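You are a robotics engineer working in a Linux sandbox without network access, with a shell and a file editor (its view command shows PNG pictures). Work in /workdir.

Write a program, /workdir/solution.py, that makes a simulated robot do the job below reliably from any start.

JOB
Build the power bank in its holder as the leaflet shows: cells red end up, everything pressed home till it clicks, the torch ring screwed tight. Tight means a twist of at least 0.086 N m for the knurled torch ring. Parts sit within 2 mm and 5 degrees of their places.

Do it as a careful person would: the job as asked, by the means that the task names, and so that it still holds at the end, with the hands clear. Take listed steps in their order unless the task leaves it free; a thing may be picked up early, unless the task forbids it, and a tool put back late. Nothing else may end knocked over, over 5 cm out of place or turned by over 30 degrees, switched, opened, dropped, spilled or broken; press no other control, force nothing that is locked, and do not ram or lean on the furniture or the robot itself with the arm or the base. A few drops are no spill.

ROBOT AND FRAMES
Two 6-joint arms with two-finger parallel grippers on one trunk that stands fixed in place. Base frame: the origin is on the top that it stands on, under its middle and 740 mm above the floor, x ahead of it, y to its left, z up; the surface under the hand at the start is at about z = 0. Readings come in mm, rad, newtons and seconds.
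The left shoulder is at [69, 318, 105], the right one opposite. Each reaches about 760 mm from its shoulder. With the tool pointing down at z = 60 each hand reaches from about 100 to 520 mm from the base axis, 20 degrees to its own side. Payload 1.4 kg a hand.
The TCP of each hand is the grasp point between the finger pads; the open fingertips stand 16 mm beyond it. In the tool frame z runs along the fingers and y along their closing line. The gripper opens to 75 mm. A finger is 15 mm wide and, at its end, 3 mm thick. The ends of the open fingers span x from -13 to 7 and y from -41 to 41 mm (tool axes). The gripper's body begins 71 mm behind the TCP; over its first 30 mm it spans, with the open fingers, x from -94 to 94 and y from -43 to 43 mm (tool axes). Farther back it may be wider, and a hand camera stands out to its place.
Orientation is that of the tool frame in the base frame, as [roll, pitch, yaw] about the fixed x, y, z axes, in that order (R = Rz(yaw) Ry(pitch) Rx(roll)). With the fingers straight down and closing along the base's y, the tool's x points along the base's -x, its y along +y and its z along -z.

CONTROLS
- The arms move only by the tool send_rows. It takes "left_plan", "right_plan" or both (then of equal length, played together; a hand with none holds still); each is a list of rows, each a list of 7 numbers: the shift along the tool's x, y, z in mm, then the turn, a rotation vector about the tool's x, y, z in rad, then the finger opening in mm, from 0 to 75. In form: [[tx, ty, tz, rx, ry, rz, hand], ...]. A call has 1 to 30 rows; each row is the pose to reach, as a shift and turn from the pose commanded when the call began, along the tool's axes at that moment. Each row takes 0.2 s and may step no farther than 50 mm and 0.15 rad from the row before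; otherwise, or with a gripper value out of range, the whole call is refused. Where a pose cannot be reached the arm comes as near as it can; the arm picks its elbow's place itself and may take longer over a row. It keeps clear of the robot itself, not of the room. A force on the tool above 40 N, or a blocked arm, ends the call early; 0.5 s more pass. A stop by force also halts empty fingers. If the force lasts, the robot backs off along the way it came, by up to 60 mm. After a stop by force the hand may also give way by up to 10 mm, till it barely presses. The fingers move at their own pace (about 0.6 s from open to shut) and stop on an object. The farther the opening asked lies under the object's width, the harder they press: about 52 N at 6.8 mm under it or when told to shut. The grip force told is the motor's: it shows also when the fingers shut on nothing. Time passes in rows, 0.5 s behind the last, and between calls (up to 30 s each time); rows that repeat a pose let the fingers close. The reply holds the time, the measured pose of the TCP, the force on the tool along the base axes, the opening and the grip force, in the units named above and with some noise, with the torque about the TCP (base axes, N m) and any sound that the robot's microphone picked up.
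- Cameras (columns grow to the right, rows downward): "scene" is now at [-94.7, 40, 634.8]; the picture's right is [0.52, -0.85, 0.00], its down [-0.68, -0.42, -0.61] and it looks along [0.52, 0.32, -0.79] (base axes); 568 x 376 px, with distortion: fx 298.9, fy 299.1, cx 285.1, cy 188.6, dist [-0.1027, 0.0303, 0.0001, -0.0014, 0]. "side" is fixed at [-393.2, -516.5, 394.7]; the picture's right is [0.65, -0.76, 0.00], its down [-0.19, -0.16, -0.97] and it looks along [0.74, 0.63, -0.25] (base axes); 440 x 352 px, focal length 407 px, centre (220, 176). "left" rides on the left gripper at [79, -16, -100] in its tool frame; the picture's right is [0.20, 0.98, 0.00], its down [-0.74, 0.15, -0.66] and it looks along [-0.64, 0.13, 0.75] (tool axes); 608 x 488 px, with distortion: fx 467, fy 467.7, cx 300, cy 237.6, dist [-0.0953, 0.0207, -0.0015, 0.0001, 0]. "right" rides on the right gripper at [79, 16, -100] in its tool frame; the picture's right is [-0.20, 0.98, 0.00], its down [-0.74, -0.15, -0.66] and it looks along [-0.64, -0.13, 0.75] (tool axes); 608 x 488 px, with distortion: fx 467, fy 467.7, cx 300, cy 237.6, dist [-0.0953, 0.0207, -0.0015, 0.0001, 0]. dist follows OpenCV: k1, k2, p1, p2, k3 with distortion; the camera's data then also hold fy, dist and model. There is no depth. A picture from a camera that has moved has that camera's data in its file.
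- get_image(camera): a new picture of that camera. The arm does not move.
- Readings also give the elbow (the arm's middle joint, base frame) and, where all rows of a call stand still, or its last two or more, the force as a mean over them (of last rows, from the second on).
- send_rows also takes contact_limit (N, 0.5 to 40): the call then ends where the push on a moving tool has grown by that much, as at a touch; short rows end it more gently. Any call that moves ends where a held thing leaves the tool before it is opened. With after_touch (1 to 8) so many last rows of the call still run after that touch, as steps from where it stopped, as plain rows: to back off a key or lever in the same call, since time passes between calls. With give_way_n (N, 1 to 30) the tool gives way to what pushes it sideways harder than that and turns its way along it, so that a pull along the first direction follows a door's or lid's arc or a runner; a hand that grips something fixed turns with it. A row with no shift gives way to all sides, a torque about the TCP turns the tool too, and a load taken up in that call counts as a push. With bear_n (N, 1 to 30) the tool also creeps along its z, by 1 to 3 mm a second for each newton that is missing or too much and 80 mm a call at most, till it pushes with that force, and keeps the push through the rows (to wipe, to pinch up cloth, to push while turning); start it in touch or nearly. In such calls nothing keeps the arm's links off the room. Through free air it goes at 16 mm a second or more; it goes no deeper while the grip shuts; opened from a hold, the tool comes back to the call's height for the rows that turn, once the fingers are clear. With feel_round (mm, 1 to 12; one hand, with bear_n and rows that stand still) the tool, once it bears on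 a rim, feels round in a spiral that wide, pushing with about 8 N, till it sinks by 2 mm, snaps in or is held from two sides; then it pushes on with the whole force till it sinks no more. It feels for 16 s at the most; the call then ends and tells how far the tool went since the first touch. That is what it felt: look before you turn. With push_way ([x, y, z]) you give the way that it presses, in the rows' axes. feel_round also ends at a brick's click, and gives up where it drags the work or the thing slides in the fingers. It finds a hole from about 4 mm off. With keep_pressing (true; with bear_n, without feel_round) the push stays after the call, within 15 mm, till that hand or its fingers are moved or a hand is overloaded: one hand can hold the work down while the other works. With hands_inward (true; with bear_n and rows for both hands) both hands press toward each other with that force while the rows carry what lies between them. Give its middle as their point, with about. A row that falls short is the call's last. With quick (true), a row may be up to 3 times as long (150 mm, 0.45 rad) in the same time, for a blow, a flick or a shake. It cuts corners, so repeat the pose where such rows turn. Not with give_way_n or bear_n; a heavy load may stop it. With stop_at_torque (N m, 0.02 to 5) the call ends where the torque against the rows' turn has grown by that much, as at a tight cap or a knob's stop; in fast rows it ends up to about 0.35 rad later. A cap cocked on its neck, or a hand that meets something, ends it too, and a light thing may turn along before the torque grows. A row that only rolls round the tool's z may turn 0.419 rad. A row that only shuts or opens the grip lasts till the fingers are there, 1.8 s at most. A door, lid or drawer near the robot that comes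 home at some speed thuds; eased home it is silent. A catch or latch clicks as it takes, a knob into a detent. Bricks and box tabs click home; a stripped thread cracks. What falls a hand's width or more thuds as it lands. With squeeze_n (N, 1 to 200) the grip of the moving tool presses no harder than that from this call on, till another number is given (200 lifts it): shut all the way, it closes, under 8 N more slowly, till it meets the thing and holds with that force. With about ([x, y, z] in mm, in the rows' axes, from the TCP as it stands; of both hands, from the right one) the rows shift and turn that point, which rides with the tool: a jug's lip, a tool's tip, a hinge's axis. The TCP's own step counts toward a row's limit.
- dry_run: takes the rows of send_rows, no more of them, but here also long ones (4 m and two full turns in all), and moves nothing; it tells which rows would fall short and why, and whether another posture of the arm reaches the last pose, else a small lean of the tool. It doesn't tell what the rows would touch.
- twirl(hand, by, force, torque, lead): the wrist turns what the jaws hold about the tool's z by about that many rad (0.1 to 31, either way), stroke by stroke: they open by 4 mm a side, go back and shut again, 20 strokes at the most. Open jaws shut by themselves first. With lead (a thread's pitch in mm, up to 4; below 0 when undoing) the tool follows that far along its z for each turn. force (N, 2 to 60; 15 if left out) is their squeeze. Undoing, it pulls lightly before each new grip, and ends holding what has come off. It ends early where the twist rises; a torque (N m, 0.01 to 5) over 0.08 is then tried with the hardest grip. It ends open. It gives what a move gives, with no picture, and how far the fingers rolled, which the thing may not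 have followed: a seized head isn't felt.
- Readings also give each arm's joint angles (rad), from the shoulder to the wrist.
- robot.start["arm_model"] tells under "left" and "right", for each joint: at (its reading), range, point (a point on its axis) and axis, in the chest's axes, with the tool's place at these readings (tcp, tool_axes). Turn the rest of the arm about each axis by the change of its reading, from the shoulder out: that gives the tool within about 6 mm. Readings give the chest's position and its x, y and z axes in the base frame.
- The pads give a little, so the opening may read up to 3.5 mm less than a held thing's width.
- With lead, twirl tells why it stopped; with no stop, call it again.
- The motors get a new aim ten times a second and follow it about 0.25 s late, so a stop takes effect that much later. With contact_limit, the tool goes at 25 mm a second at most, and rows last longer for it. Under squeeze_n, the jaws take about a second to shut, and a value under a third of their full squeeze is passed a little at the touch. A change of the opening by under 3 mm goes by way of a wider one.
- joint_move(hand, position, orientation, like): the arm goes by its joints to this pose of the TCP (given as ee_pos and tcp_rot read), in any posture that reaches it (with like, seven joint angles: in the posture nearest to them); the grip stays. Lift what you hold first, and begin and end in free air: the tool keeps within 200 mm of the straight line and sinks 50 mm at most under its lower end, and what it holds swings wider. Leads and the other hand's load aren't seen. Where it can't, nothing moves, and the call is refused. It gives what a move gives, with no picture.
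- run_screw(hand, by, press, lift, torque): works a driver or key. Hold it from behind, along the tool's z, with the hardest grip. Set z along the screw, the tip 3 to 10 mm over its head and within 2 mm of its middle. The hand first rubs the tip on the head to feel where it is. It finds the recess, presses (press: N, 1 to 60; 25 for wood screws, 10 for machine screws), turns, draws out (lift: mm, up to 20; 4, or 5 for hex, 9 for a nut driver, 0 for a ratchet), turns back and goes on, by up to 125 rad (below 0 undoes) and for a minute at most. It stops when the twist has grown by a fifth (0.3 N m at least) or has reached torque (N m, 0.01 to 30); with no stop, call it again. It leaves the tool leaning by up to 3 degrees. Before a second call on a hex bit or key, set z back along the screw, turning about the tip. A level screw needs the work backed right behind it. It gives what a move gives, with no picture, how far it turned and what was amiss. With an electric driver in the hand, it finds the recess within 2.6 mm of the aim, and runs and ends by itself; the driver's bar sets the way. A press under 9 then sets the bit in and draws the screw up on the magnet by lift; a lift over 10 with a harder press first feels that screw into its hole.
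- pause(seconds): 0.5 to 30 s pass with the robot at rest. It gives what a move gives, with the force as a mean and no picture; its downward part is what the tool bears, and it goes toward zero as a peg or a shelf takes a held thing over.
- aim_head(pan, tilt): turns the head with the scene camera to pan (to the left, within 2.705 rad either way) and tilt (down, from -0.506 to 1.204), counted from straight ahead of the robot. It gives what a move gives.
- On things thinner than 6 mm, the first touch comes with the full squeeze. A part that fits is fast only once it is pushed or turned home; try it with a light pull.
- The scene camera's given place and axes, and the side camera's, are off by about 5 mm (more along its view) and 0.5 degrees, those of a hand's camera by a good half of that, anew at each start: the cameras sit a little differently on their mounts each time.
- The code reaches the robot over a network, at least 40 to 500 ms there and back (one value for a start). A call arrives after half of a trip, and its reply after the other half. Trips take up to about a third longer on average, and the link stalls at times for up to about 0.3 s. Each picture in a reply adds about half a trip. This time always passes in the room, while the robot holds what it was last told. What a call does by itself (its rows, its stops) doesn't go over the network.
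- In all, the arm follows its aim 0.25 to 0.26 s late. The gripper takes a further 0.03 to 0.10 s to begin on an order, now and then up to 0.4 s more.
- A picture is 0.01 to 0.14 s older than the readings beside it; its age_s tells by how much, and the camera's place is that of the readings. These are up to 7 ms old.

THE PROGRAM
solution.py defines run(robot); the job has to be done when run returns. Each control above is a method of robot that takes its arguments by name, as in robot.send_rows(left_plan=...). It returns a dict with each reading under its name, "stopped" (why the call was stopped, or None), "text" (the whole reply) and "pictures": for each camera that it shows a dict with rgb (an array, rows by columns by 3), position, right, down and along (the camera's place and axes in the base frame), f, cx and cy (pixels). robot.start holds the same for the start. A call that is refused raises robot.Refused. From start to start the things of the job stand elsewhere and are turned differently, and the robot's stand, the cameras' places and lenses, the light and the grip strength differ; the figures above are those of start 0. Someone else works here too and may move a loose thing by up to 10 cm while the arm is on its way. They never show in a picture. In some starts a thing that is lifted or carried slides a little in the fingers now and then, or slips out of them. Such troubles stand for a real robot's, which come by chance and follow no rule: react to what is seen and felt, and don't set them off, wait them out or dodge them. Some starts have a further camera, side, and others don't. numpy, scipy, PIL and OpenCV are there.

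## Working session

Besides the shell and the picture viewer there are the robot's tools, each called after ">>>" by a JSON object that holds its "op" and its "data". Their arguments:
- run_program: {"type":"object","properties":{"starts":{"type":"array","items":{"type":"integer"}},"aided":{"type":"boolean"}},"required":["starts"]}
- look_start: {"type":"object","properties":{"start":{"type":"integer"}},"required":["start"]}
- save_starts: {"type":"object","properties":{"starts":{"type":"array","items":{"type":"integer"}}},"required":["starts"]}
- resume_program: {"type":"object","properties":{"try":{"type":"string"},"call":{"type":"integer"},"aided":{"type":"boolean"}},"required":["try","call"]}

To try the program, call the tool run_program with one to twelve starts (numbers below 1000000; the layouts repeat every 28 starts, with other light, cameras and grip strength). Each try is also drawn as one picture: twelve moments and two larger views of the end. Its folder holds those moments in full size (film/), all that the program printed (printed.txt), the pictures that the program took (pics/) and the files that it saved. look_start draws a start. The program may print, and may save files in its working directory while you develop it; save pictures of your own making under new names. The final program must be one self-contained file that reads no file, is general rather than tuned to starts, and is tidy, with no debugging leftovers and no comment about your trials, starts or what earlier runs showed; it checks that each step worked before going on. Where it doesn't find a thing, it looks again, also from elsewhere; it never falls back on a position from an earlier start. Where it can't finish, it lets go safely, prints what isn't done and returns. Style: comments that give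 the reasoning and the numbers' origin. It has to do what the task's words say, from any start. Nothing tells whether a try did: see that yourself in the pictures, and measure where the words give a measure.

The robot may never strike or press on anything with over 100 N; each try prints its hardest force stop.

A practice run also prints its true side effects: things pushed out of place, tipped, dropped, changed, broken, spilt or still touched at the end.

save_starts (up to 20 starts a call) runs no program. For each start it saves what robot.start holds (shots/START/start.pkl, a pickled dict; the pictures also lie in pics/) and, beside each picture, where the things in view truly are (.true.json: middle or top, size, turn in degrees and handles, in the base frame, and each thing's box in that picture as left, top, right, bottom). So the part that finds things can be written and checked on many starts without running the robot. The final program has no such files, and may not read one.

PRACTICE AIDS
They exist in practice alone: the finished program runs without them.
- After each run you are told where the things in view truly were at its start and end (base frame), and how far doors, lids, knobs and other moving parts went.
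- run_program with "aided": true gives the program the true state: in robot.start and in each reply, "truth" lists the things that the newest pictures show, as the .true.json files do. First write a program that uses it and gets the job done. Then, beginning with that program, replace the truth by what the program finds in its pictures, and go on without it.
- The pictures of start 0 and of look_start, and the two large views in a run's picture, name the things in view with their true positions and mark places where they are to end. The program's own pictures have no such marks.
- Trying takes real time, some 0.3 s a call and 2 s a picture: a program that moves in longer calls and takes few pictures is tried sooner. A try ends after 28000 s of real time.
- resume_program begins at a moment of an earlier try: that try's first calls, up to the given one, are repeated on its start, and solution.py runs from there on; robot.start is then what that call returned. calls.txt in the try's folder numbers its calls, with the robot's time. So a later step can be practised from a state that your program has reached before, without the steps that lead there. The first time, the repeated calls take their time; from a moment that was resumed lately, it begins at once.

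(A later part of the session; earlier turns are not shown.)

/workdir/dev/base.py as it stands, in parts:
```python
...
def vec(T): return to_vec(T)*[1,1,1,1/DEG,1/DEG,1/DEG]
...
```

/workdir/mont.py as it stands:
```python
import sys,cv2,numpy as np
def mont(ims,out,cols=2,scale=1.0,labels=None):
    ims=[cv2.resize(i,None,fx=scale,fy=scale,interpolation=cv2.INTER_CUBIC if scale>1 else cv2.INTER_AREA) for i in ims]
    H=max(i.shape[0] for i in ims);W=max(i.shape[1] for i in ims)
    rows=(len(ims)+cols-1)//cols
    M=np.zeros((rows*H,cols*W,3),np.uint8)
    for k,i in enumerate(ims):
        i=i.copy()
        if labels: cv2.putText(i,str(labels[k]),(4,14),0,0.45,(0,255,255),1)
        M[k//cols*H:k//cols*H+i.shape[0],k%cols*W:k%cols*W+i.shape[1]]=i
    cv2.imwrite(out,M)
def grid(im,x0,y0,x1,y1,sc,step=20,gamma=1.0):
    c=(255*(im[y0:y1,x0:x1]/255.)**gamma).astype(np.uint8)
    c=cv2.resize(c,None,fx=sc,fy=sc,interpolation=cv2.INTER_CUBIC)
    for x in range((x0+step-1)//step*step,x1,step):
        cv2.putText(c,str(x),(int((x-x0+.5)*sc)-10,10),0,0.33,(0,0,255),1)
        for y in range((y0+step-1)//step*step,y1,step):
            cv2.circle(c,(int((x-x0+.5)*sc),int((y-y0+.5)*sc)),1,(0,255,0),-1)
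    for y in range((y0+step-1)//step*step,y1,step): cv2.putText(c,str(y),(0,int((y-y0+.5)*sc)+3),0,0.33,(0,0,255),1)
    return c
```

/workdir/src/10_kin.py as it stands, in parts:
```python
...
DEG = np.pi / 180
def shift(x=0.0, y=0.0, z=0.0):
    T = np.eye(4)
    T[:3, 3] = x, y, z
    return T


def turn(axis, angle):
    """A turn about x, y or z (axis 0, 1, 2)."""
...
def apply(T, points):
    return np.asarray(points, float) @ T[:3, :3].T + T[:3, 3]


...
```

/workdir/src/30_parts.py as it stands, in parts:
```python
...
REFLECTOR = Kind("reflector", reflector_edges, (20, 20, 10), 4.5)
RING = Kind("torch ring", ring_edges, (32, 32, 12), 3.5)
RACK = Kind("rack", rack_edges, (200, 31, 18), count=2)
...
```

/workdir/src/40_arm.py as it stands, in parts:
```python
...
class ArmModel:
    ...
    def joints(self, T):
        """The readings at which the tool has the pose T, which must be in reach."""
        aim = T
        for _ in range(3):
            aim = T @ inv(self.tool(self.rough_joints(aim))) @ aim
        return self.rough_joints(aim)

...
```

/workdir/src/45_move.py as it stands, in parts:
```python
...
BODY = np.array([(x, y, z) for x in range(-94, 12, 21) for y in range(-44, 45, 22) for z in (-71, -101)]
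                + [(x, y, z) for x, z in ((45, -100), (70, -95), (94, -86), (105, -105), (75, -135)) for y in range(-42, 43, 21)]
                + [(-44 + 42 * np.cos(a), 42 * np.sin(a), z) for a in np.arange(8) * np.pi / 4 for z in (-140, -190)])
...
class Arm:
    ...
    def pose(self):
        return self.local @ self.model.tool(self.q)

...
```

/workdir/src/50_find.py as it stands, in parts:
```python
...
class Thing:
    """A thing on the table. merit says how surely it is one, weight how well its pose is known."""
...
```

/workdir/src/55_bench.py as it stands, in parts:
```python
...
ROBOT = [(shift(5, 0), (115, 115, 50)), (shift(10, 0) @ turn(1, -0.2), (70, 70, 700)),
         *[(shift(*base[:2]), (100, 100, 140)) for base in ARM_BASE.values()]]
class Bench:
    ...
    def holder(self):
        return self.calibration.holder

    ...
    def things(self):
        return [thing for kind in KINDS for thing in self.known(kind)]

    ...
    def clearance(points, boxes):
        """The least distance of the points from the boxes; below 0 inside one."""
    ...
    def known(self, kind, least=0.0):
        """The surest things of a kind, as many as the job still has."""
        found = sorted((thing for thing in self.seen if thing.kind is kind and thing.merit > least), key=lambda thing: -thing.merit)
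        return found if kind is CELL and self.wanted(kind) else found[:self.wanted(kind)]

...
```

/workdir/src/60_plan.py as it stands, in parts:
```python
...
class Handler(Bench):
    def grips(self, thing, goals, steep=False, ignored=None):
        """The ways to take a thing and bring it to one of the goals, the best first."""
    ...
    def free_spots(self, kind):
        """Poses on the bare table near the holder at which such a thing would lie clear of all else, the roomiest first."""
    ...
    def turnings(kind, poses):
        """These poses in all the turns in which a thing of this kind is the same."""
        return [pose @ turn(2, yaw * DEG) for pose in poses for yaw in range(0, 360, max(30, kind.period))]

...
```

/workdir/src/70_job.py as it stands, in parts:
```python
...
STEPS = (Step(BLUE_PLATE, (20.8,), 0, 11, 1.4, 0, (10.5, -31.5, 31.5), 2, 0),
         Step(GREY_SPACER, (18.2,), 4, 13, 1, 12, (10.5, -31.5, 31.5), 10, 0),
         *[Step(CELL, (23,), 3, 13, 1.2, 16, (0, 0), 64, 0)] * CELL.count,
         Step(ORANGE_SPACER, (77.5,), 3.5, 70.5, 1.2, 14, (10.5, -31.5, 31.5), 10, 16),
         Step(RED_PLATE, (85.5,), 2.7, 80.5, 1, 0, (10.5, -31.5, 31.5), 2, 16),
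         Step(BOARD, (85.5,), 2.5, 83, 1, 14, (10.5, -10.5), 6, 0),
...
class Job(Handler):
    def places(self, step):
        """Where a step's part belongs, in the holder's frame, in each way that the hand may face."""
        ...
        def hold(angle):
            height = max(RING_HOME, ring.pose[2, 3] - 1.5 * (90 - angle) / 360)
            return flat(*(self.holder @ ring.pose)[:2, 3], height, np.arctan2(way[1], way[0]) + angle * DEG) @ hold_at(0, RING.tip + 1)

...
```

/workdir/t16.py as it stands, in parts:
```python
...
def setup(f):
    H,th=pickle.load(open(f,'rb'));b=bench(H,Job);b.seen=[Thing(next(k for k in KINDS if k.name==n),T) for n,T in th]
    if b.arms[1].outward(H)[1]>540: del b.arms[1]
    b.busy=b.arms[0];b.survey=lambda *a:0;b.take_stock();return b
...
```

```bash
cd /workdir && cat off.py && cat runs/029_start38/log.txt | cut -c1-260 | tail -60; ls v/things* runs/*/things.pkl
```

```text
import glob
for _f in sorted(glob.glob('/workdir/src/*.py'))+['/workdir/dev/base.py']: exec(compile(open(_f).read(),_f,'exec'))
from mont import *
from scipy.optimize import least_squares
log=print
def getlog(run): return pickle.load(open(glob.glob(f'/workdir/runs/{run}')[0]+'/log.pkl','rb'))
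def topic(v):
    p=Picture.__new__(Picture);p.rgb=v['rgb'] if 'rgb' in v else cv2.imdecode(v['jpg'],1)[:,:,::-1].copy();p.height,p.width=p.rgb.shape[:2];p.focal,p.centre,p.dist,p.pose=v['focal'],v['centre'],v['dist'],v['pose']
    p.smooth=cv2.GaussianBlur(p.rgb.astype(np.float32),(0,0),0.7);p.clear=(np.unpackbits(v['clear']).reshape(p.height,p.width) if 'rgb' in v else cv2.imdecode(v['clear'],0))>0;p.v=v;return p
def pics(run,tag=None): return [topic(v) for v in getlog(run)[1] if tag is None or v['tag'].startswith(tag)]
def draw(p,shape,T,fit=None,sc=2,size=None,crop=True):
    uv=p.project(apply(T,shape(inv(T)[:3,3])[:,:3]))
    lo=np.clip(uv.min(0)-15,0,[p.width-10,p.height-10]);hi=np.clip(uv.max(0)+15,lo+10,[p.width,p.height])
    if not crop: lo=np.zeros(2);hi=np.array([p.width,p.height])
    if size: sc=size/(hi-lo).max()
    im=p.rgb[:,:,::-1].copy();im[~p.clear]=im[~p.clear]*0.7+[40,0,0]
    im=cv2.resize(im,None,fx=sc,fy=sc,interpolation=cv2.INTER_CUBIC)
    for u in uv: cv2.circle(im,tuple(np.rint(((u+.5)*sc-.5)*16).astype(int).tolist()),16,(255,0,255),-1,cv2.LINE_AA,4)
    if fit is not None and fit.count:
        for u in p.project(apply(T,fit.points)): cv2.circle(im,tuple(np.rint(((u+.5)*sc-.5)*16).astype(int).tolist()),16,(0,255,255),-1,cv2.LINE_AA,4)
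    lo=lo*sc;hi=hi*sc
    return im[int(lo[1]):int(hi[1]),int(lo[0]):int(hi[0])][::-1,::-1].copy()
_s=open('/workdir/shapes_dev.py').read();exec(_s[_s.index('def shapefit'):])

class Mock:
    """kinematic stand-in for checking the code's flow"""
    Refused=ValueError
    def __init__(s,n=0):
        s.start=pickle.load(open(f'/workdir/shots/{n}/start.pkl','rb'));s.r={k:v for k,v in s.start.items() if k not in('pictures','arm_model','text')};s.n=0;s.rows=0
    def put(s,h,T,like=None):
        q=least_squares(lambda q:to_vec(inv(T)@tool_at(h,q))*[1,1,1,200,200,200],read_joints(s.r,h)).x;g=1 if h=='left' else -1
        if (q<JOINT_LOW).any() or (q>JOINT_HIGH).any(): print('LIMIT',q/DEG)
        s.r[h+'_ee_pos']=T[:3,3];s.r[h+'_tcp_rot']=Rotation.from_matrix(T[:3,:3]).as_euler('xyz');s.r[h+'_joint angles']=[-g*q[0],q[1],0,q[2]+np.pi/2,q[3]+np.pi/2,g*q[4]+np.pi/2,g*q[5]]
    def joint_move(s,hand,position,orientation,like):
        s.put(hand,read_pose({'a_ee_pos':position,'a_tcp_rot':orientation},'a'));return dict(s.r,stopped=None)
    def send_rows(s,**k):
        h='left' if 'left_plan' in k else 'right';T=P=read_pose(s.r,h)
        for r in k[h+'_plan']:
            U=T@from_vec(r);v=to_vec(inv(P)@U);P=U;s.rows+=1
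            if np.linalg.norm(v[:3])>50 or np.linalg.norm(v[3:])>.15: print('REFUSED',v)
            s.put(h,U)
        return dict(s.r,stopped=None)
    def get_image(s,camera): return {'pictures':s.start['pictures']}
    def aim_head(s,**k): return {}
    def dry_run(s,**k): return {}
def bench(H,cls=None):
    b=(cls or Bench)(Rec(Mock()))
    for arm in b.arms: arm.learn_aim(15);b.lenses[arm]=arm.look()
    b.calibration=Calibration([a.model for a in b.arms],H);b.arms.sort(key=lambda a:a.outward(H)[1]);return b
   # 967 dry_run {'left hand would fall short': "row 17, 18, 19, 20, 21, 22, 23 (row 17: the arm would meet the robot's body; short by 5.0 mm and 0.0 rad; no clear posture reaches the last pose from here; it does with the tool turned by [-0.436, 0.262, 0.122] 
   # 968 dry_run {'left hand would fall short': "row 20, 21, 22, 23, 24, 25, 26 (row 20: the arm would meet the robot's body; short by 7.0 mm and 0.017 rad; no clear posture reaches the last pose from here; it does with the tool turned by [-0.436, 0.262, 0.122
   # 969 dry_run {'left hand would fall short': "row 19, 20, 21, 22, 23, 24, 25 (row 19: the arm would meet the robot's body; short by 21.0 mm and 0.035 rad; no clear posture reaches the last pose from here)"}
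   # 970 dry_run {'left hand would fall short': "row 21, 22, 23, 24, 25, 26 (row 21: the arm would meet the robot's body; short by 19.0 mm and 0.035 rad; no clear posture reaches the last pose from here)"}
   # 971 dry_run {'left hand would fall short': "row 19, 20, 21, 22, 23, 24, 25, 26 (row 19: the arm would meet the robot's body; short by 16.0 mm and 0.017 rad; no clear posture reaches the last pose from here)"}
   # 972 dry_run {'left hand would fall short': "row 20, 21, 22, 23, 24, 25, 26 (row 20: the arm would meet the robot's body; short by 15.0 mm and 0.017 rad; no clear posture reaches the last pose from here)"}
 inspect True [110.23 202.68  -1.22  -0.37  -0.35  -0.01] moved [-0.23 -0.25  0.23] things 19
   # 976 dry_run {'left hand would fall short': "row 16, 17, 18, 19, 20, 21, 22, 23, 24 (row 16: the arm would meet the robot's body; short by 4.0 mm and 0.0 rad; no clear posture reaches the last pose from here)"}
   # 977 dry_run {'left hand would fall short': "row 19, 20, 21, 22, 23, 24, 25, 26 (row 19: the arm would meet the robot's body; short by 4.0 mm and 0.0 rad; no clear posture reaches the last pose from here)"}
   # 978 dry_run {'left hand would fall short': "row 18, 19, 20, 21, 22, 23, 24, 25 (row 18: the arm would meet the robot's body; short by 18.0 mm and 0.0 rad; no clear posture reaches the last pose from here)"}
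   # 979 dry_run {'left hand would fall short': "row 20, 21, 22, 23, 24, 25, 26 (row 20: the arm would meet the robot's body; short by 18.0 mm and 0.0 rad; no clear posture reaches the last pose from here)"}
   # 980 dry_run {'left hand would fall short': "row 16, 17, 18, 19, 20, 21, 22, 23 (row 16: the arm would meet the robot's body; short by 12.0 mm and 0.0 rad; no clear posture reaches the last pose from here)"}
   # 981 dry_run {'left hand would fall short': "row 17, 18, 19, 20, 21, 22, 23, 24 (row 17: the arm would meet the robot's body; short by 11.0 mm and 0.0 rad; no clear posture reaches the last pose from here)"}
   # 982 dry_run {'left hand would fall short': "row 14, 15, 16, 17, 18, 19, 20, 21, 22 (row 14: the arm would meet the robot's body; short by 7.0 mm and 0.017 rad; no clear posture reaches the last pose from here)"}
   # 983 dry_run {'left hand would fall short': "row 19, 20, 21, 22, 23, 24, 25, 26 (row 19: the arm would meet the robot's body; short by 5.0 mm and 0.0 rad; no clear posture reaches the last pose from here)"}
   # 984 dry_run {'left hand would fall short': "row 19, 20, 21, 22, 23, 24, 25, 26 (row 19: the arm would meet the robot's body; short by 15.0 mm and 0.017 rad; no clear posture reaches the last pose from here)"}
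   # 985 dry_run {'left hand would fall short': "row 20, 21, 22, 23, 24, 25, 26 (row 20: the arm would meet the robot's body; short by 14.0 mm and 0.017 rad; no clear posture reaches the last pose from here)"}
   # 986 dry_run {'left hand would fall short': "row 17, 18, 19, 20, 21, 22, 23, 24 (row 17: the arm would meet the robot's body; short by 18.0 mm and 0.0 rad; no clear posture reaches the last pose from here)"}
   # 987 dry_run {'left hand would fall short': "row 20, 21, 22, 23, 24, 25, 26 (row 20: the arm would meet the robot's body; short by 19.0 mm and 0.0 rad; no clear posture reaches the last pose from here)"}
   # 988 dry_run {'left hand would fall short': "row 18, 19, 20, 21, 22, 23, 24, 25 (row 18: the arm would meet the robot's body; short by 8.0 mm and 0.0 rad; no clear posture reaches the last pose from here)"}
   # 989 dry_run {'left hand would fall short': "row 20, 21, 22, 23, 24, 25, 26 (row 20: the arm would meet the robot's body; short by 8.0 mm and 0.0 rad; no clear posture reaches the last pose from here)"}
   # 990 dry_run {'left hand would fall short': "row 17, 18, 19, 20, 21, 22, 23, 24 (row 17: the arm would meet the robot's body; short by 13.0 mm and 0.017 rad; no clear posture reaches the last pose from here)"}
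   # 991 dry_run {'left hand would fall short': "row 21, 22, 23, 24, 25, 26 (row 21: the arm would meet the robot's body; short by 27.0 mm and 0.017 rad; no clear posture reaches the last pose from here)"}
   # 992 dry_run {'left hand would fall short': "row 17, 18, 19, 20, 21, 22, 23 (row 17: the arm would meet the robot's body; short by 17.0 mm and 0.0 rad; no clear posture reaches the last pose from here)"}
   # 993 dry_run {'left hand would fall short': "row 18, 19, 20, 21, 22, 23, 24 (row 18: the arm would meet the robot's body; short by 17.0 mm and 0.0 rad; no clear posture reaches the last pose from here)"}
   # 994 dry_run {'left hand would fall short': "row 18, 19, 20, 21, 22, 23, 24, 25 (row 18: the arm would meet the robot's body; short by 7.0 mm and 0.017 rad; no clear posture reaches the last pose from here)"}
   # 995 dry_run {'left hand would fall short': "row 20, 21, 22, 23, 24, 25, 26 (row 20: the arm would meet the robot's body; short by 7.0 mm and 0.017 rad; no clear posture reaches the last pose from here)"}
   # 996 dry_run {'left hand would fall short': "row 19, 20, 21, 22, 23, 24, 25, 26 (row 19: the arm would meet the robot's body; short by 14.0 mm and 0.017 rad; no clear posture reaches the last pose from here)"}
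   # 997 dry_run {'left hand would fall short': "row 20, 21, 22, 23, 24, 25, 26 (row 20: the arm would meet the robot's body; short by 14.0 mm and 0.017 rad; no clear posture reaches the last pose from here)"}
   # 998 dry_run {'left hand would fall short': "row 19, 20, 21, 22, 23, 24, 25, 26 (row 19: the arm would meet the robot's body; short by 15.0 mm and 0.017 rad; no clear posture reaches the last pose from here)"}
   # 999 dry_run {'left hand would fall short': "row 20, 21, 22, 23, 24, 25, 26 (row 20: the arm would meet the robot's body; short by 13.0 mm and 0.017 rad; no clear posture reaches the last pose from here)"}
   # 1000 dry_run {'left hand would fall short': "row 16, 17, 18, 19, 20, 21, 22, 23 (row 16: the arm would meet the robot's body; short by 19.0 mm and 0.0 rad; no clear posture reaches the last pose from here)"}
   # 1001 dry_run {'left hand would fall short': "row 19, 20, 21, 22, 23, 24, 25, 26 (row 19: the arm would meet the robot's body; short by 8.0 mm and 0.017 rad; no clear posture reaches the last pose from here)"}
   # 1002 dry_run {'left hand would fall short': "row 15, 16, 17, 18, 19, 20, 21, 22 (row 15: the arm would meet the robot's body; short by 17.0 mm and 0.0 rad; no clear posture reaches the last pose from here)"}
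   # 1003 dry_run {'left hand would fall short': "row 20, 21, 22, 23, 24, 25, 26 (row 20: the arm would meet the robot's body; short by 16.0 mm and 0.0 rad; no clear posture reaches the last pose from here)"}
   # 1004 dry_run {'left hand would fall short': "row 19, 20, 21, 22, 23, 24, 25, 26 (row 19: the arm would meet the robot's body; short by 12.0 mm and 0.017 rad; no clear posture reaches the last pose from here)"}
   # 1005 dry_run {'left hand would fall short': "row 21, 22, 23, 24, 25, 26 (row 21: the arm would meet the robot's body; short by 21.0 mm and 0.035 rad; no clear posture reaches the last pose from here)"}
   # 1006 dry_run {'left hand would fall short': "row 17, 18, 19, 20, 21, 22, 23, 24 (row 17: the arm would meet the robot's body; short by 10.0 mm and 0.017 rad; no clear posture reaches the last pose from here)"}
   # 1007 dry_run {'left hand would fall short': "row 21, 22, 23, 24, 25, 26 (row 21: the arm would meet the robot's body; short by 26.0 mm and 0.017 rad; no clear posture reaches the last pose from here)"}
   # 1008 dry_run {'left hand would fall short': "row 19, 20, 21, 22, 23, 24, 25 (row 19: the arm would meet the robot's body; short by 20.0 mm and 0.0 rad; no clear posture reaches the last pose from here)"}
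   # 1009 dry_run {'left hand would fall short': "row 21, 22, 23, 24, 25, 26 (row 21: the arm would meet the robot's body; short by 39.0 mm and 0.0 rad; no clear posture reaches the last pose from here)"}
   # 1010 dry_run {'left hand would fall short': "row 17, 18, 19, 20, 21, 22, 23 (row 17: the arm would meet the robot's body; short by 5.0 mm and 0.0 rad; no clear posture reaches the last pose from here; it does with the tool turned by [-0.436, 0.262, 0.122]
   # 1011 dry_run {'left hand would fall short': "row 20, 21, 22, 23, 24, 25, 26 (row 20: the arm would meet the robot's body; short by 6.0 mm and 0.017 rad; no clear posture reaches the last pose from here; it does with the tool turned by [-0.436, 0.262, 0.12
   # 1012 dry_run {'left hand would fall short': "row 19, 20, 21, 22, 23, 24, 25 (row 19: the arm would meet the robot's body; short by 21.0 mm and 0.035 rad; no clear posture reaches the last pose from here)"}
   # 1013 dry_run {'left hand would fall short': "row 21, 22, 23, 24, 25, 26 (row 21: the arm would meet the robot's body; short by 19.0 mm and 0.035 rad; no clear posture reaches the last pose from here)"}
   # 1014 dry_run {'left hand would fall short': "row 19, 20, 21, 22, 23, 24, 25, 26 (row 19: the arm would meet the robot's body; short by 16.0 mm and 0.017 rad; no clear posture reaches the last pose from here)"}
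   # 1015 dry_run {'left hand would fall short': "row 20, 21, 22, 23, 24, 25, 26 (row 20: the arm would meet the robot's body; short by 15.0 mm and 0.017 rad; no clear posture reaches the last pose from here)"}
   # 1016 dry_run {'left hand would fall short': "row 11, 12, 13, 14 (row 11: the arm would meet the robot's body; short by 18.0 mm and 0.0 rad; no clear posture reaches the last pose from here)"}
   # 1017 dry_run {'left hand would fall short': "row 21, 22, 23, 24 (row 21: the arm would meet the robot's body; short by 18.0 mm and 0.0 rad; no clear posture reaches the last pose from here)"}
TROUBLE the reflector cannot be gripped where it lies [('persist', 1963), ('put_in', 1861), ('fetch', 1696), ('make_way', 1667)]
Traceback (most recent call last):
  File "solution.py", line 2034, in run
    try: main(Rec(robot))
         ~~~~^^^^^^^^^^^^
  File "solution.py", line 2040, in main
    arm=j.busy;take_hold,arc,hold=j.again
                                  ^^^^^^^
AttributeError: 'Job' object has no attribute 'again'

end 1017 calls 867 s, cpu 85
runs/023_start0/things.pkl
runs/023_start27/things.pkl
runs/023_start3/things.pkl
runs/025_start0/things.pkl
runs/025_start3/things.pkl
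runs/025_start4/things.pkl
runs/026_start0/things.pkl
runs/026_start3/things.pkl
runs/026_start8/things.pkl
runs/028_start29/things.pkl
runs/028_start3/things.pkl
runs/028_start33/things.pkl
runs/029_start29/things.pkl
runs/029_start35/things.pkl
runs/029_start38/things.pkl
v/things_020_start1.pkl
v/things_020_start24.pkl
v/things_021_start30.pkl
v/things_021_start33.pkl
v/things_021_start44.pkl
v/things_021_start55.pkl
```

```bash
cd /workdir && head -c 3000 dump.txt; grep -c . dump.txt
```

```text
== 0 [189.6, 630.4, 112.2] [3.128, 0.002, -3.135] [398.7, -294.7, 120.8] [3.129, -0.019, 3.136] [0.55, 0.918] [-94.7  40.  634.8] (376, 568, 3) 298.9 (488, 608, 3) 467.0 True [0.2, 0.0, 104.9]
    blue contact plate (378.0, 539.0, 13.0) [107.0, 44.0, 2.0] -83.0 0 [12.0, 14.0] {}
    grey cell spacer (184.0, 348.0, 5.0) [107.0, 44.0, 10.0] -113.0 0 [0.0, 10.0] {}
    orange cell spacer (156.0, 134.0, 8.0) [107.0, 44.0, 15.0] 58.0 0 [0.0, 15.0] {}
    power bank board (198.0, 473.0, 7.0) [98.0, 36.0, 14.0] 143.0 0 [0.0, 15.0] {}
    red contact plate (451.0, 546.0, 13.0) [100.0, 38.0, 2.0] -87.0 0 [12.0, 14.0] {}
    torch reflector (549.0, 168.0, 5.0) [20.0, 20.0, 10.0] 77.0 0 [0.0, 10.0] {}
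    cells 10 [(160, -40, 33, 0), (261, 56, 37, 0), (261, 96, 37, 0), (261, 136, 37, 0), (266, 230, 33, 0), (362, 174, 37, 0), (373, 136, 37, 0), (385, 97, 37, 0), (396, 59, 37, 0), (404, 355, 33, 0)]
== 1 [398.6, 294.8, 116.7] [-3.131, -0.007, -3.137] [397.5, -294.6, 121.7] [3.131, -0.025, 3.141] [-0.134, 0.963] [-86.8  -9.9 631.4] (376, 568, 3) 255.2 (488, 608, 3) 467.0 True [-0.1, -0.0, 105.0]
    blue contact plate (361.0, 130.0, 13.0) [107.0, 44.0, 2.0] -88.0 0 [12.0, 14.0] {}
    grey cell spacer (158.0, 170.0, 5.0) [107.0, 44.0, 10.0] -150.0 0 [0.0, 10.0] {}
    orange cell spacer (419.0, -235.0, 8.0) [107.0, 44.0, 15.0] -94.0 0 [0.0, 15.0] {}
    power bank board (192.0, 29.0, 7.0) [98.0, 36.0, 14.0] -39.0 0 [0.0, 15.0] {}
    red contact plate (435.0, 130.0, 13.0) [100.0, 38.0, 2.0] -92.0 0 [12.0, 14.0] {}
    torch reflector (240.0, -418.0, 5.0) [20.0, 20.0, 10.0] 93.0 0 [0.0, 10.0] {}
    cells 10 [(178, -295, 37, 0), (183, -255, 37, 0), (187, -215, 37, 0), (192, -175, 37, 0), (255, -217, 37, 0), (261, -257, 37, 0), (267, -296, 37, 0), (273, -336, 37, 0), (345, -349, 33, 0), (367, -146, 33, 0)]
== 2 [398.9, 294.5, 121.3] [-3.131, -0.003, -3.14] [397.5, -295.1, 120.4] [3.129, -0.024, 3.138] [0.414, 0.846] [-86.1  32.4 640.5] (376, 568, 3) 290.6 (488, 608, 3) 467.0 True [0.1, -0.1, 104.9]
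    blue contact plate (312.0, 569.0, 13.0) [107.0, 44.0, 2.0] -72.0 0 [12.0, 14.0] {}
    grey cell spacer (92.0, 533.0, 5.0) [107.0, 44.0, 10.0] -103.0 0 [0.0, 10.0] {}
    orange cell spacer (390.0, 343.0, 8.0) [107.0, 44.0, 15.0] -96.0 0 [0.0, 15.0] {}
    power bank board (193.0, 471.0, 7.0) [98.0, 36.0, 14.0] -4.0 0 [0.0, 15.0] {}
    red contact plate (384.0, 589.0, 13.0) [100.0, 38.0, 2.0] -76.0 0 [12.0, 14.0] {}
    torch reflector (209.0, -44.0, 5.0) [20.0, 20.0, 10.0] -111.0 0 [0.0, 10.0] {}
    cells 10 [(130, 193, 37, 0), (145, 156, 37, 0), (160, 119, 37, 0), (175, 81, 37, 0), (315, 143, 37, 0), (317, 103, 37, 0), (318, 63, 37, 0), (355, 10, 33, 0), (444, 117, 33, 0), (445, 313, 33, 0)]
== 3 [397.9, 294.4, 125.4] [-3.129, -0.009, -3.14] [394.8, -294.2, 123.8] [3.127, -0.033, -3.141] [0.628, 1.052] [-104.9   40.   625.2] (376, 568, 3) 288.3 (488, 608, 3) 467.0 True [0.1, -0.0, 104.9]
    blue contact plate (361.0, 530.0, 13.0) [107.0, 44.0, 2.0] -88.0 0 [1224
```

```bash
cd /workdir && cat > t35.py <<'E'
from t16 import *
b=setup('runs/029_start38/things.pkl')
print(vec(b.holder),[a.hand for a in b.arms])
for t in b.things: print(t.kind.name,vec(t.pose)[[0,1,2,5]].round())
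b.seen=[t for t in b.seen if t.kind in (RACK,REFLECTOR,RING)]
for step in STEPS[:-2]: b.built.append(Thing(step.kind,b.places(step)[0]))
step=STEPS[-2];pl=b.places(step);goals=[b.holder@p@shift(z=step.entries[0]-step.seat) for p in pl]
th=b.known(REFLECTOR)[0]
for steep in (False,True):
    g=b.grips(th,goals if not steep else b.turnings(th.kind,b.free_spots(th.kind)[:5]),steep)
    print(len(g))
    for x in g[:70]:
        T=th.pose@turn(2,x.yaw)@x.hold
        print(round(x.cost,1),x.arm.hand,'pitch',round(np.arctan2(x.hold[0,2],-x.hold[2,2])/DEG),'z',T[:3,2].round(2),'q',(x.arm.joints(T)/DEG).round(),'clear',round(Bench.clearance(apply(T,BODY),ROBOT)))
E
python3 t35.py
```

```text
[316.15 336.03   0.     0.     0.    90.85] ['left']
blue contact plate [328. 602.  17.  89.]
orange cell spacer [439.  12.   3.  42.]
red contact plate [402. 599.  16.  86.]
board [187. 572.   1.  80.]
sleeve [595.  27.   0. 123.]
grey cell spacer [214. 285.  -0. 106.]
cover [206. 432.  -3.   1.]
rack [326.  86.   1.  94.]
rack [264.  65.  -0.  92.]
cell [420. 111.   5.   0.]
cell [325.  89.   5.  -0.]
cell [263.  66.   5.  -0.]
cell [328.  46.   5.  -0.]
cell [180.  99.   2.   0.]
cell [165.  60.   3.  -0.]
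cell [262. 110.   7.   0.]
cell [331.   6.   4.   0.]
cell [260. 150.   6.   0.]
cell [311. 223.   3.  -0.]
torch ring [528. 196.  -2.  -0.]
reflector [114. 205.  -1.  -0.]
37
8.9 left pitch 0 z [ 0.01 -0.   -1.  ] q [-83. -34.  62. -29.   0. -67.] clear 15
8.9 left pitch 0 z [ 0.01 -0.   -1.  ] q [-39. -34.  62. -29.   0.  69.] clear 15
9.3 left pitch 10 z [ 0.16  0.09 -0.98] q [-55. -37.  62. -26.  10.  85.] clear 15
9.3 left pitch 10 z [-0.14 -0.09 -0.99] q [-67. -37.  62. -27.  -9. -82.] clear 15
9.4 left pitch 0 z [ 0.01 -0.   -1.  ] q [-81. -30.  61. -31.   0. -54.] clear 13
9.4 left pitch 0 z [ 0.01 -0.   -1.  ] q [-42. -31.  61. -30.   0.  57.] clear 13
9.7 left pitch -10 z [ 0.16  0.09 -0.98] q [-96. -25.  61. -30.   9. -54.] clear 15
9.8 left pitch -10 z [-0.14 -0.09 -0.99] q [-26. -26.  62. -30.  -8.  56.] clear 15
10.0 left pitch 0 z [ 0.01 -0.   -1.  ] q [-85. -37.  64. -27.   0. -80.] clear 12
10.1 left pitch -10 z [-0.16 -0.05 -0.99] q [-31. -21.  59. -31.  -7.  46.] clear 13
10.2 left pitch 10 z [ 0.18  0.04 -0.98] q [-56. -37.  62. -29.  10.  70.] clear 12
10.3 left pitch 10 z [-0.16 -0.05 -0.99] q [-67. -37.  62. -24.  -9. -98.] clear 12
10.3 left pitch -10 z [ 0.13  0.12 -0.98] q [-90. -20.  59. -31.   7. -44.] clear 13
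10.4 left pitch 0 z [ 0.01 -0.   -1.  ] q [-38. -38.  64. -26.   0.  83.] clear 10
10.6 left pitch 10 z [-0.11 -0.12 -0.99] q [-67. -37.  62. -29.  -9. -68.] clear 10
10.7 left pitch -10 z [ 0.18  0.04 -0.98] q [-100.  -31.   64.  -29.   10.  -64.] clear 12
10.7 left pitch 10 z [ 0.13  0.12 -0.98] q [-55. -37.  62. -24.  10. 101.] clear 10
10.8 left pitch 20 z [ 0.3   0.17 -0.94] q [-72. -34.  61. -23.  20. 103.] clear 15
10.8 left pitch 20 z [-0.29 -0.17 -0.94] q [ -50.  -35.   62.  -23.  -19. -100.] clear 15
11.1 left pitch -10 z [-0.11 -0.12 -0.99] q [-22. -33.  64. -28.  -9.  66.] clear 10
11.7 left pitch 20 z [ 0.34  0.09 -0.94] q [-73. -38.  63. -25.  20.  88.] clear 12
12.1 left pitch 20 z [-0.23 -0.24 -0.94] q [-50. -39.  63. -26. -20. -85.] clear 10
13.4 left pitch 0 z [ 0.01 -0.   -1.  ] q [-38. -38.  64. -26.   0.  83.] clear 10
13.6 left pitch 10 z [-0.11 -0.12 -0.99] q [-67. -37.  62. -29.  -9. -68.] clear 10
13.7 left pitch 10 z [ 0.13  0.12 -0.98] q [-55. -37.  62. -24.  10. 101.] clear 10
14.1 left pitch -10 z [-0.11 -0.12 -0.99] q [-22. -33.  64. -28.  -9.  66.] clear 10
15.1 left pitch 20 z [-0.23 -0.24 -0.94] q [-50. -39.  63. -26. -20. -85.] clear 10
16.6 left pitch 10 z [ 0.18 -0.   -0.98] q [-56. -37.  62. -31.   9.  56.] clear 4
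17.7 left pitch 0 z [ 0.01 -0.   -1.  ] q [-45. -28.  60. -32.   0.  45.] clear 4
19.3 left pitch -10 z [-0.17 -0.   -0.99] q [-37. -17.  57. -31.  -6.  36.] clear 3
19.6 left pitch 10 z [ 0.18 -0.   -0.98] q [-56. -37.  62. -31.   9.  56.] clear 4
20.5 left pitch 0 z [ 0.01 -0.   -1.  ] q [-77. -28.  60. -32.   0. -43.] clear 2
20.7 left pitch 0 z [ 0.01 -0.   -1.  ] q [-45. -28.  60. -32.   0.  45.] clear 4
21.7 left pitch 10 z [-0.08 -0.15 -0.99] q [-66. -37.  63. -31.  -8. -53.] clear 2
22.3 left pitch -10 z [-0.17 -0.   -0.99] q [-37. -17.  57. -31.  -6.  36.] clear 3
23.5 left pitch 0 z [ 0.01 -0.   -1.  ] q [-77. -28.  60. -32.   0. -43.] clear 2
24.7 left pitch 10 z [-0.08 -0.15 -0.99] q [-66. -37.  63. -31.  -8. -53.] clear 2
96
7.0 left pitch -40 z [-0.31  0.56 -0.77] q [-60.  23.  34. -17.   0.   1.] clear 53
7.2 left pitch -40 z [-0.16  0.62 -0.77] q [-69.  23.  34. -18.   4.  -4.] clear 50
7.7 left pitch -40 z [-0.45  0.45 -0.77] q [-52.  23.  35. -18.  -4.   5.] clear 49
7.7 left pitch 0 z [ 0.01 -0.   -1.  ] q [-83. -34.  62. -29.   0. -67.] clear 15
7.8 left pitch 0 z [ 0.01 -0.   -1.  ] q [-39. -34.  62. -29.   0.  69.] clear 15
8.2 left pitch 0 z [ 0.01 -0.   -1.  ] q [-81. -30.  61. -31.   0. -54.] clear 13
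8.2 left pitch 0 z [ 0.01 -0.   -1.  ] q [-42. -31.  61. -30.   0.  57.] clear 13
8.6 left pitch -30 z [-0.24  0.43 -0.87] q [-61.  13.  40. -23.   0.   1.] clear 28
8.8 left pitch 0 z [ 0.01 -0.   -1.  ] q [-85. -37.  64. -27.   0. -80.] clear 12
9.2 left pitch -10 z [ 0.16  0.09 -0.98] q [-96. -25.  61. -30.   9. -54.] clear 15
9.2 left pitch 0 z [ 0.01 -0.   -1.  ] q [-38. -38.  64. -26.   0.  83.] clear 10
9.2 left pitch -10 z [-0.14 -0.09 -0.99] q [-26. -26.  62. -30.  -8.  56.] clear 15
9.3 left pitch -30 z [-0.12  0.48 -0.87] q [-69.  12.  40. -23.   4.  -5.] clear 25
9.3 left pitch 10 z [ 0.16  0.09 -0.98] q [-55. -37.  62. -26.  10.  85.] clear 15
9.3 left pitch -40 z [-0.55  0.32 -0.77] q [-43.  21.  36. -19.  -8.  10.] clear 38
9.3 left pitch 10 z [-0.14 -0.09 -0.99] q [-67. -37.  62. -27.  -9. -82.] clear 15
9.4 left pitch -30 z [-0.35  0.35 -0.87] q [-52.  12.  40. -23.  -3.   7.] clear 25
9.6 left pitch -10 z [-0.16 -0.05 -0.99] q [-31. -21.  59. -31.  -7.  46.] clear 13
9.8 left pitch -10 z [ 0.13  0.12 -0.98] q [-90. -20.  59. -31.   7. -44.] clear 13
10.1 left pitch -20 z [-0.29 -0.17 -0.94] q [-17. -16.  60. -30. -14.  45.] clear 17
10.1 left pitch -20 z [ 0.3   0.17 -0.94] q [-104.  -14.   59.  -30.   15.  -44.] clear 17
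10.2 left pitch -10 z [ 0.18  0.04 -0.98] q [-100.  -31.   64.  -29.   10.  -64.] clear 12
10.2 left pitch 10 z [ 0.18  0.04 -0.98] q [-56. -37.  62. -29.  10.  70.] clear 12
10.3 left pitch 10 z [-0.16 -0.05 -0.99] q [-67. -37.  62. -24.  -9. -98.] clear 12
10.3 left pitch -40 z [ 0.01  0.64 -0.77] q [-78.  22.  36. -19.   8.  -9.] clear 29
10.3 left pitch -40 z [-0.61  0.17 -0.77] q [-34.  19.  39. -21. -12.  15.] clear 28
10.6 left pitch -10 z [-0.11 -0.12 -0.99] q [-22. -33.  64. -28.  -9.  66.] clear 10
10.6 left pitch 10 z [-0.11 -0.12 -0.99] q [-67. -37.  62. -29.  -9. -68.] clear 10
10.7 left pitch -40 z [-0.45  0.45 -0.77] q [-52.  23.  35. -18.  -4.   5.] clear 49
10.7 left pitch 10 z [ 0.13  0.12 -0.98] q [-55. -37.  62. -24.  10. 101.] clear 10
10.8 left pitch 20 z [ 0.3   0.17 -0.94] q [-72. -34.  61. -23.  20. 103.] clear 15
10.8 left pitch 20 z [-0.29 -0.17 -0.94] q [ -50.  -35.   62.  -23.  -19. -100.] clear 15
11.0 left pitch -20 z [-0.32 -0.09 -0.94] q [-24. -10.  56. -30. -12.  37.] clear 13
11.3 left pitch -20 z [ 0.25  0.24 -0.94] q [-97.  -9.  55. -30.  13. -36.] clear 12
11.5 left pitch -30 z [-0.43 -0.25 -0.87] q [-10.  -4.  57. -30. -19.  36.] clear 17
11.5 left pitch -30 z [ 0.44  0.25 -0.86] q [-111.   -3.   56.  -29.   19.  -35.] clear 17
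11.6 left pitch -20 z [ 0.34  0.09 -0.94] q [-112.  -21.   63.  -30.   16.  -52.] clear 12
11.7 left pitch -30 z [ 0.01  0.5  -0.87] q [-77.  11.  42. -24.   7. -11.] clear 16
11.7 left pitch 20 z [ 0.34  0.09 -0.94] q [-73. -38.  63. -25.  20.  88.] clear 12
11.8 left pitch -40 z [ 0.17  0.62 -0.76] q [-87.  20.  39. -20.  12. -14.] clear 21
12.0 left pitch -20 z [-0.23 -0.24 -0.94] q [-10. -23.  64. -30. -16.  53.] clear 10
12.1 left pitch 20 z [-0.23 -0.24 -0.94] q [-50. -39.  63. -26. -20. -85.] clear 10
12.1 left pitch -30 z [-0.43  0.25 -0.87] q [-44.  11.  42. -24.  -7.  13.] clear 14
12.2 left pitch 0 z [ 0.01 -0.   -1.  ] q [-38. -38.  64. -26.   0.  83.] clear 10
12.3 left pitch -40 z [-0.55  0.32 -0.77] q [-43.  21.  36. -19.  -8.  10.] clear 38
12.4 left pitch -30 z [-0.48 -0.13 -0.87] q [-19.   1.  52. -28. -16.  30.] clear 14
12.7 left pitch -30 z [ 0.36  0.35 -0.86] q [-102.    2.   52.  -28.   16.  -29.] clear 12
12.8 left pitch -40 z [ 0.56  0.32 -0.76] q [-115.    9.   53.  -27.   22.  -28.] clear 17
12.8 left pitch -40 z [-0.61 -0.17 -0.77] q [-16.  12.  48. -25. -19.  25.] clear 17
12.8 left pitch -30 z [ 0.49  0.13 -0.86] q [-120.   -9.   61.  -30.   21.  -41.] clear 12
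12.9 left pitch -40 z [ 0.46  0.45 -0.76] q [-105.   14.   47.  -25.   19.  -23.] clear 17
13.2 left pitch -30 z [-0.35 -0.35 -0.87] q [ -1. -11.  62. -30. -21.  42.] clear 11
13.3 left pitch -40 z [-0.61  0.17 -0.77] q [-34.  19.  39. -21. -12.  15.] clear 28
13.6 left pitch -10 z [-0.11 -0.12 -0.99] q [-22. -33.  64. -28.  -9.  66.] clear 10
13.6 left pitch 10 z [-0.11 -0.12 -0.99] q [-67. -37.  62. -29.  -9. -68.] clear 10
13.7 left pitch 30 z [-0.35 -0.35 -0.87] q [ -33.  -34.   63.  -22.  -29. -104.] clear 10
13.7 left pitch -40 z [ 0.63  0.17 -0.76] q [-125.    4.   59.  -30.   25.  -33.] clear 14
13.7 left pitch 10 z [ 0.13  0.12 -0.98] q [-55. -37.  62. -24.  10. 101.] clear 10
13.9 left pitch 30 z [ 0.49  0.13 -0.86] q [-90. -33.  62. -21.  29. 107.] clear 12
13.9 left pitch -40 z [-0.45 -0.45 -0.77] q [  4.   2.  60. -30. -25.  33.] clear 13
14.4 left pitch -30 z [ 0.14  0.48 -0.87] q [-85.   9.  44. -25.  10. -17.] clear 9
14.8 left pitch -40 z [-0.55 -0.32 -0.77] q [ -6.   8.  54. -28. -22.  29.] clear 18
15.0 left pitch -20 z [-0.23 -0.24 -0.94] q [-10. -23.  64. -30. -16.  53.] clear 10
15.0 left pitch -30 z [-0.48  0.13 -0.87] q [-36.   8.  45. -25. -10.  18.] clear 8
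15.1 left pitch 20 z [-0.23 -0.24 -0.94] q [-50. -39.  63. -26. -20. -85.] clear 10
15.3 left pitch -30 z [-0.49 -0.   -0.87] q [-28.   5.  48. -27. -13.  24.] clear 8
15.7 left pitch -30 z [ 0.26  0.43 -0.86] q [-93.   6.  48. -26.  13. -23.] clear 7
16.2 left pitch -30 z [-0.35 -0.35 -0.87] q [ -1. -11.  62. -30. -21.  42.] clear 11
16.5 left pitch -20 z [-0.16  0.3  -0.94] q [-61.   2.  46. -28.   0.   1.] clear 5
16.6 left pitch 0 z [ 0.01 -0.   -1.  ] q [-45. -28.  60. -32.   0.  45.] clear 4
```

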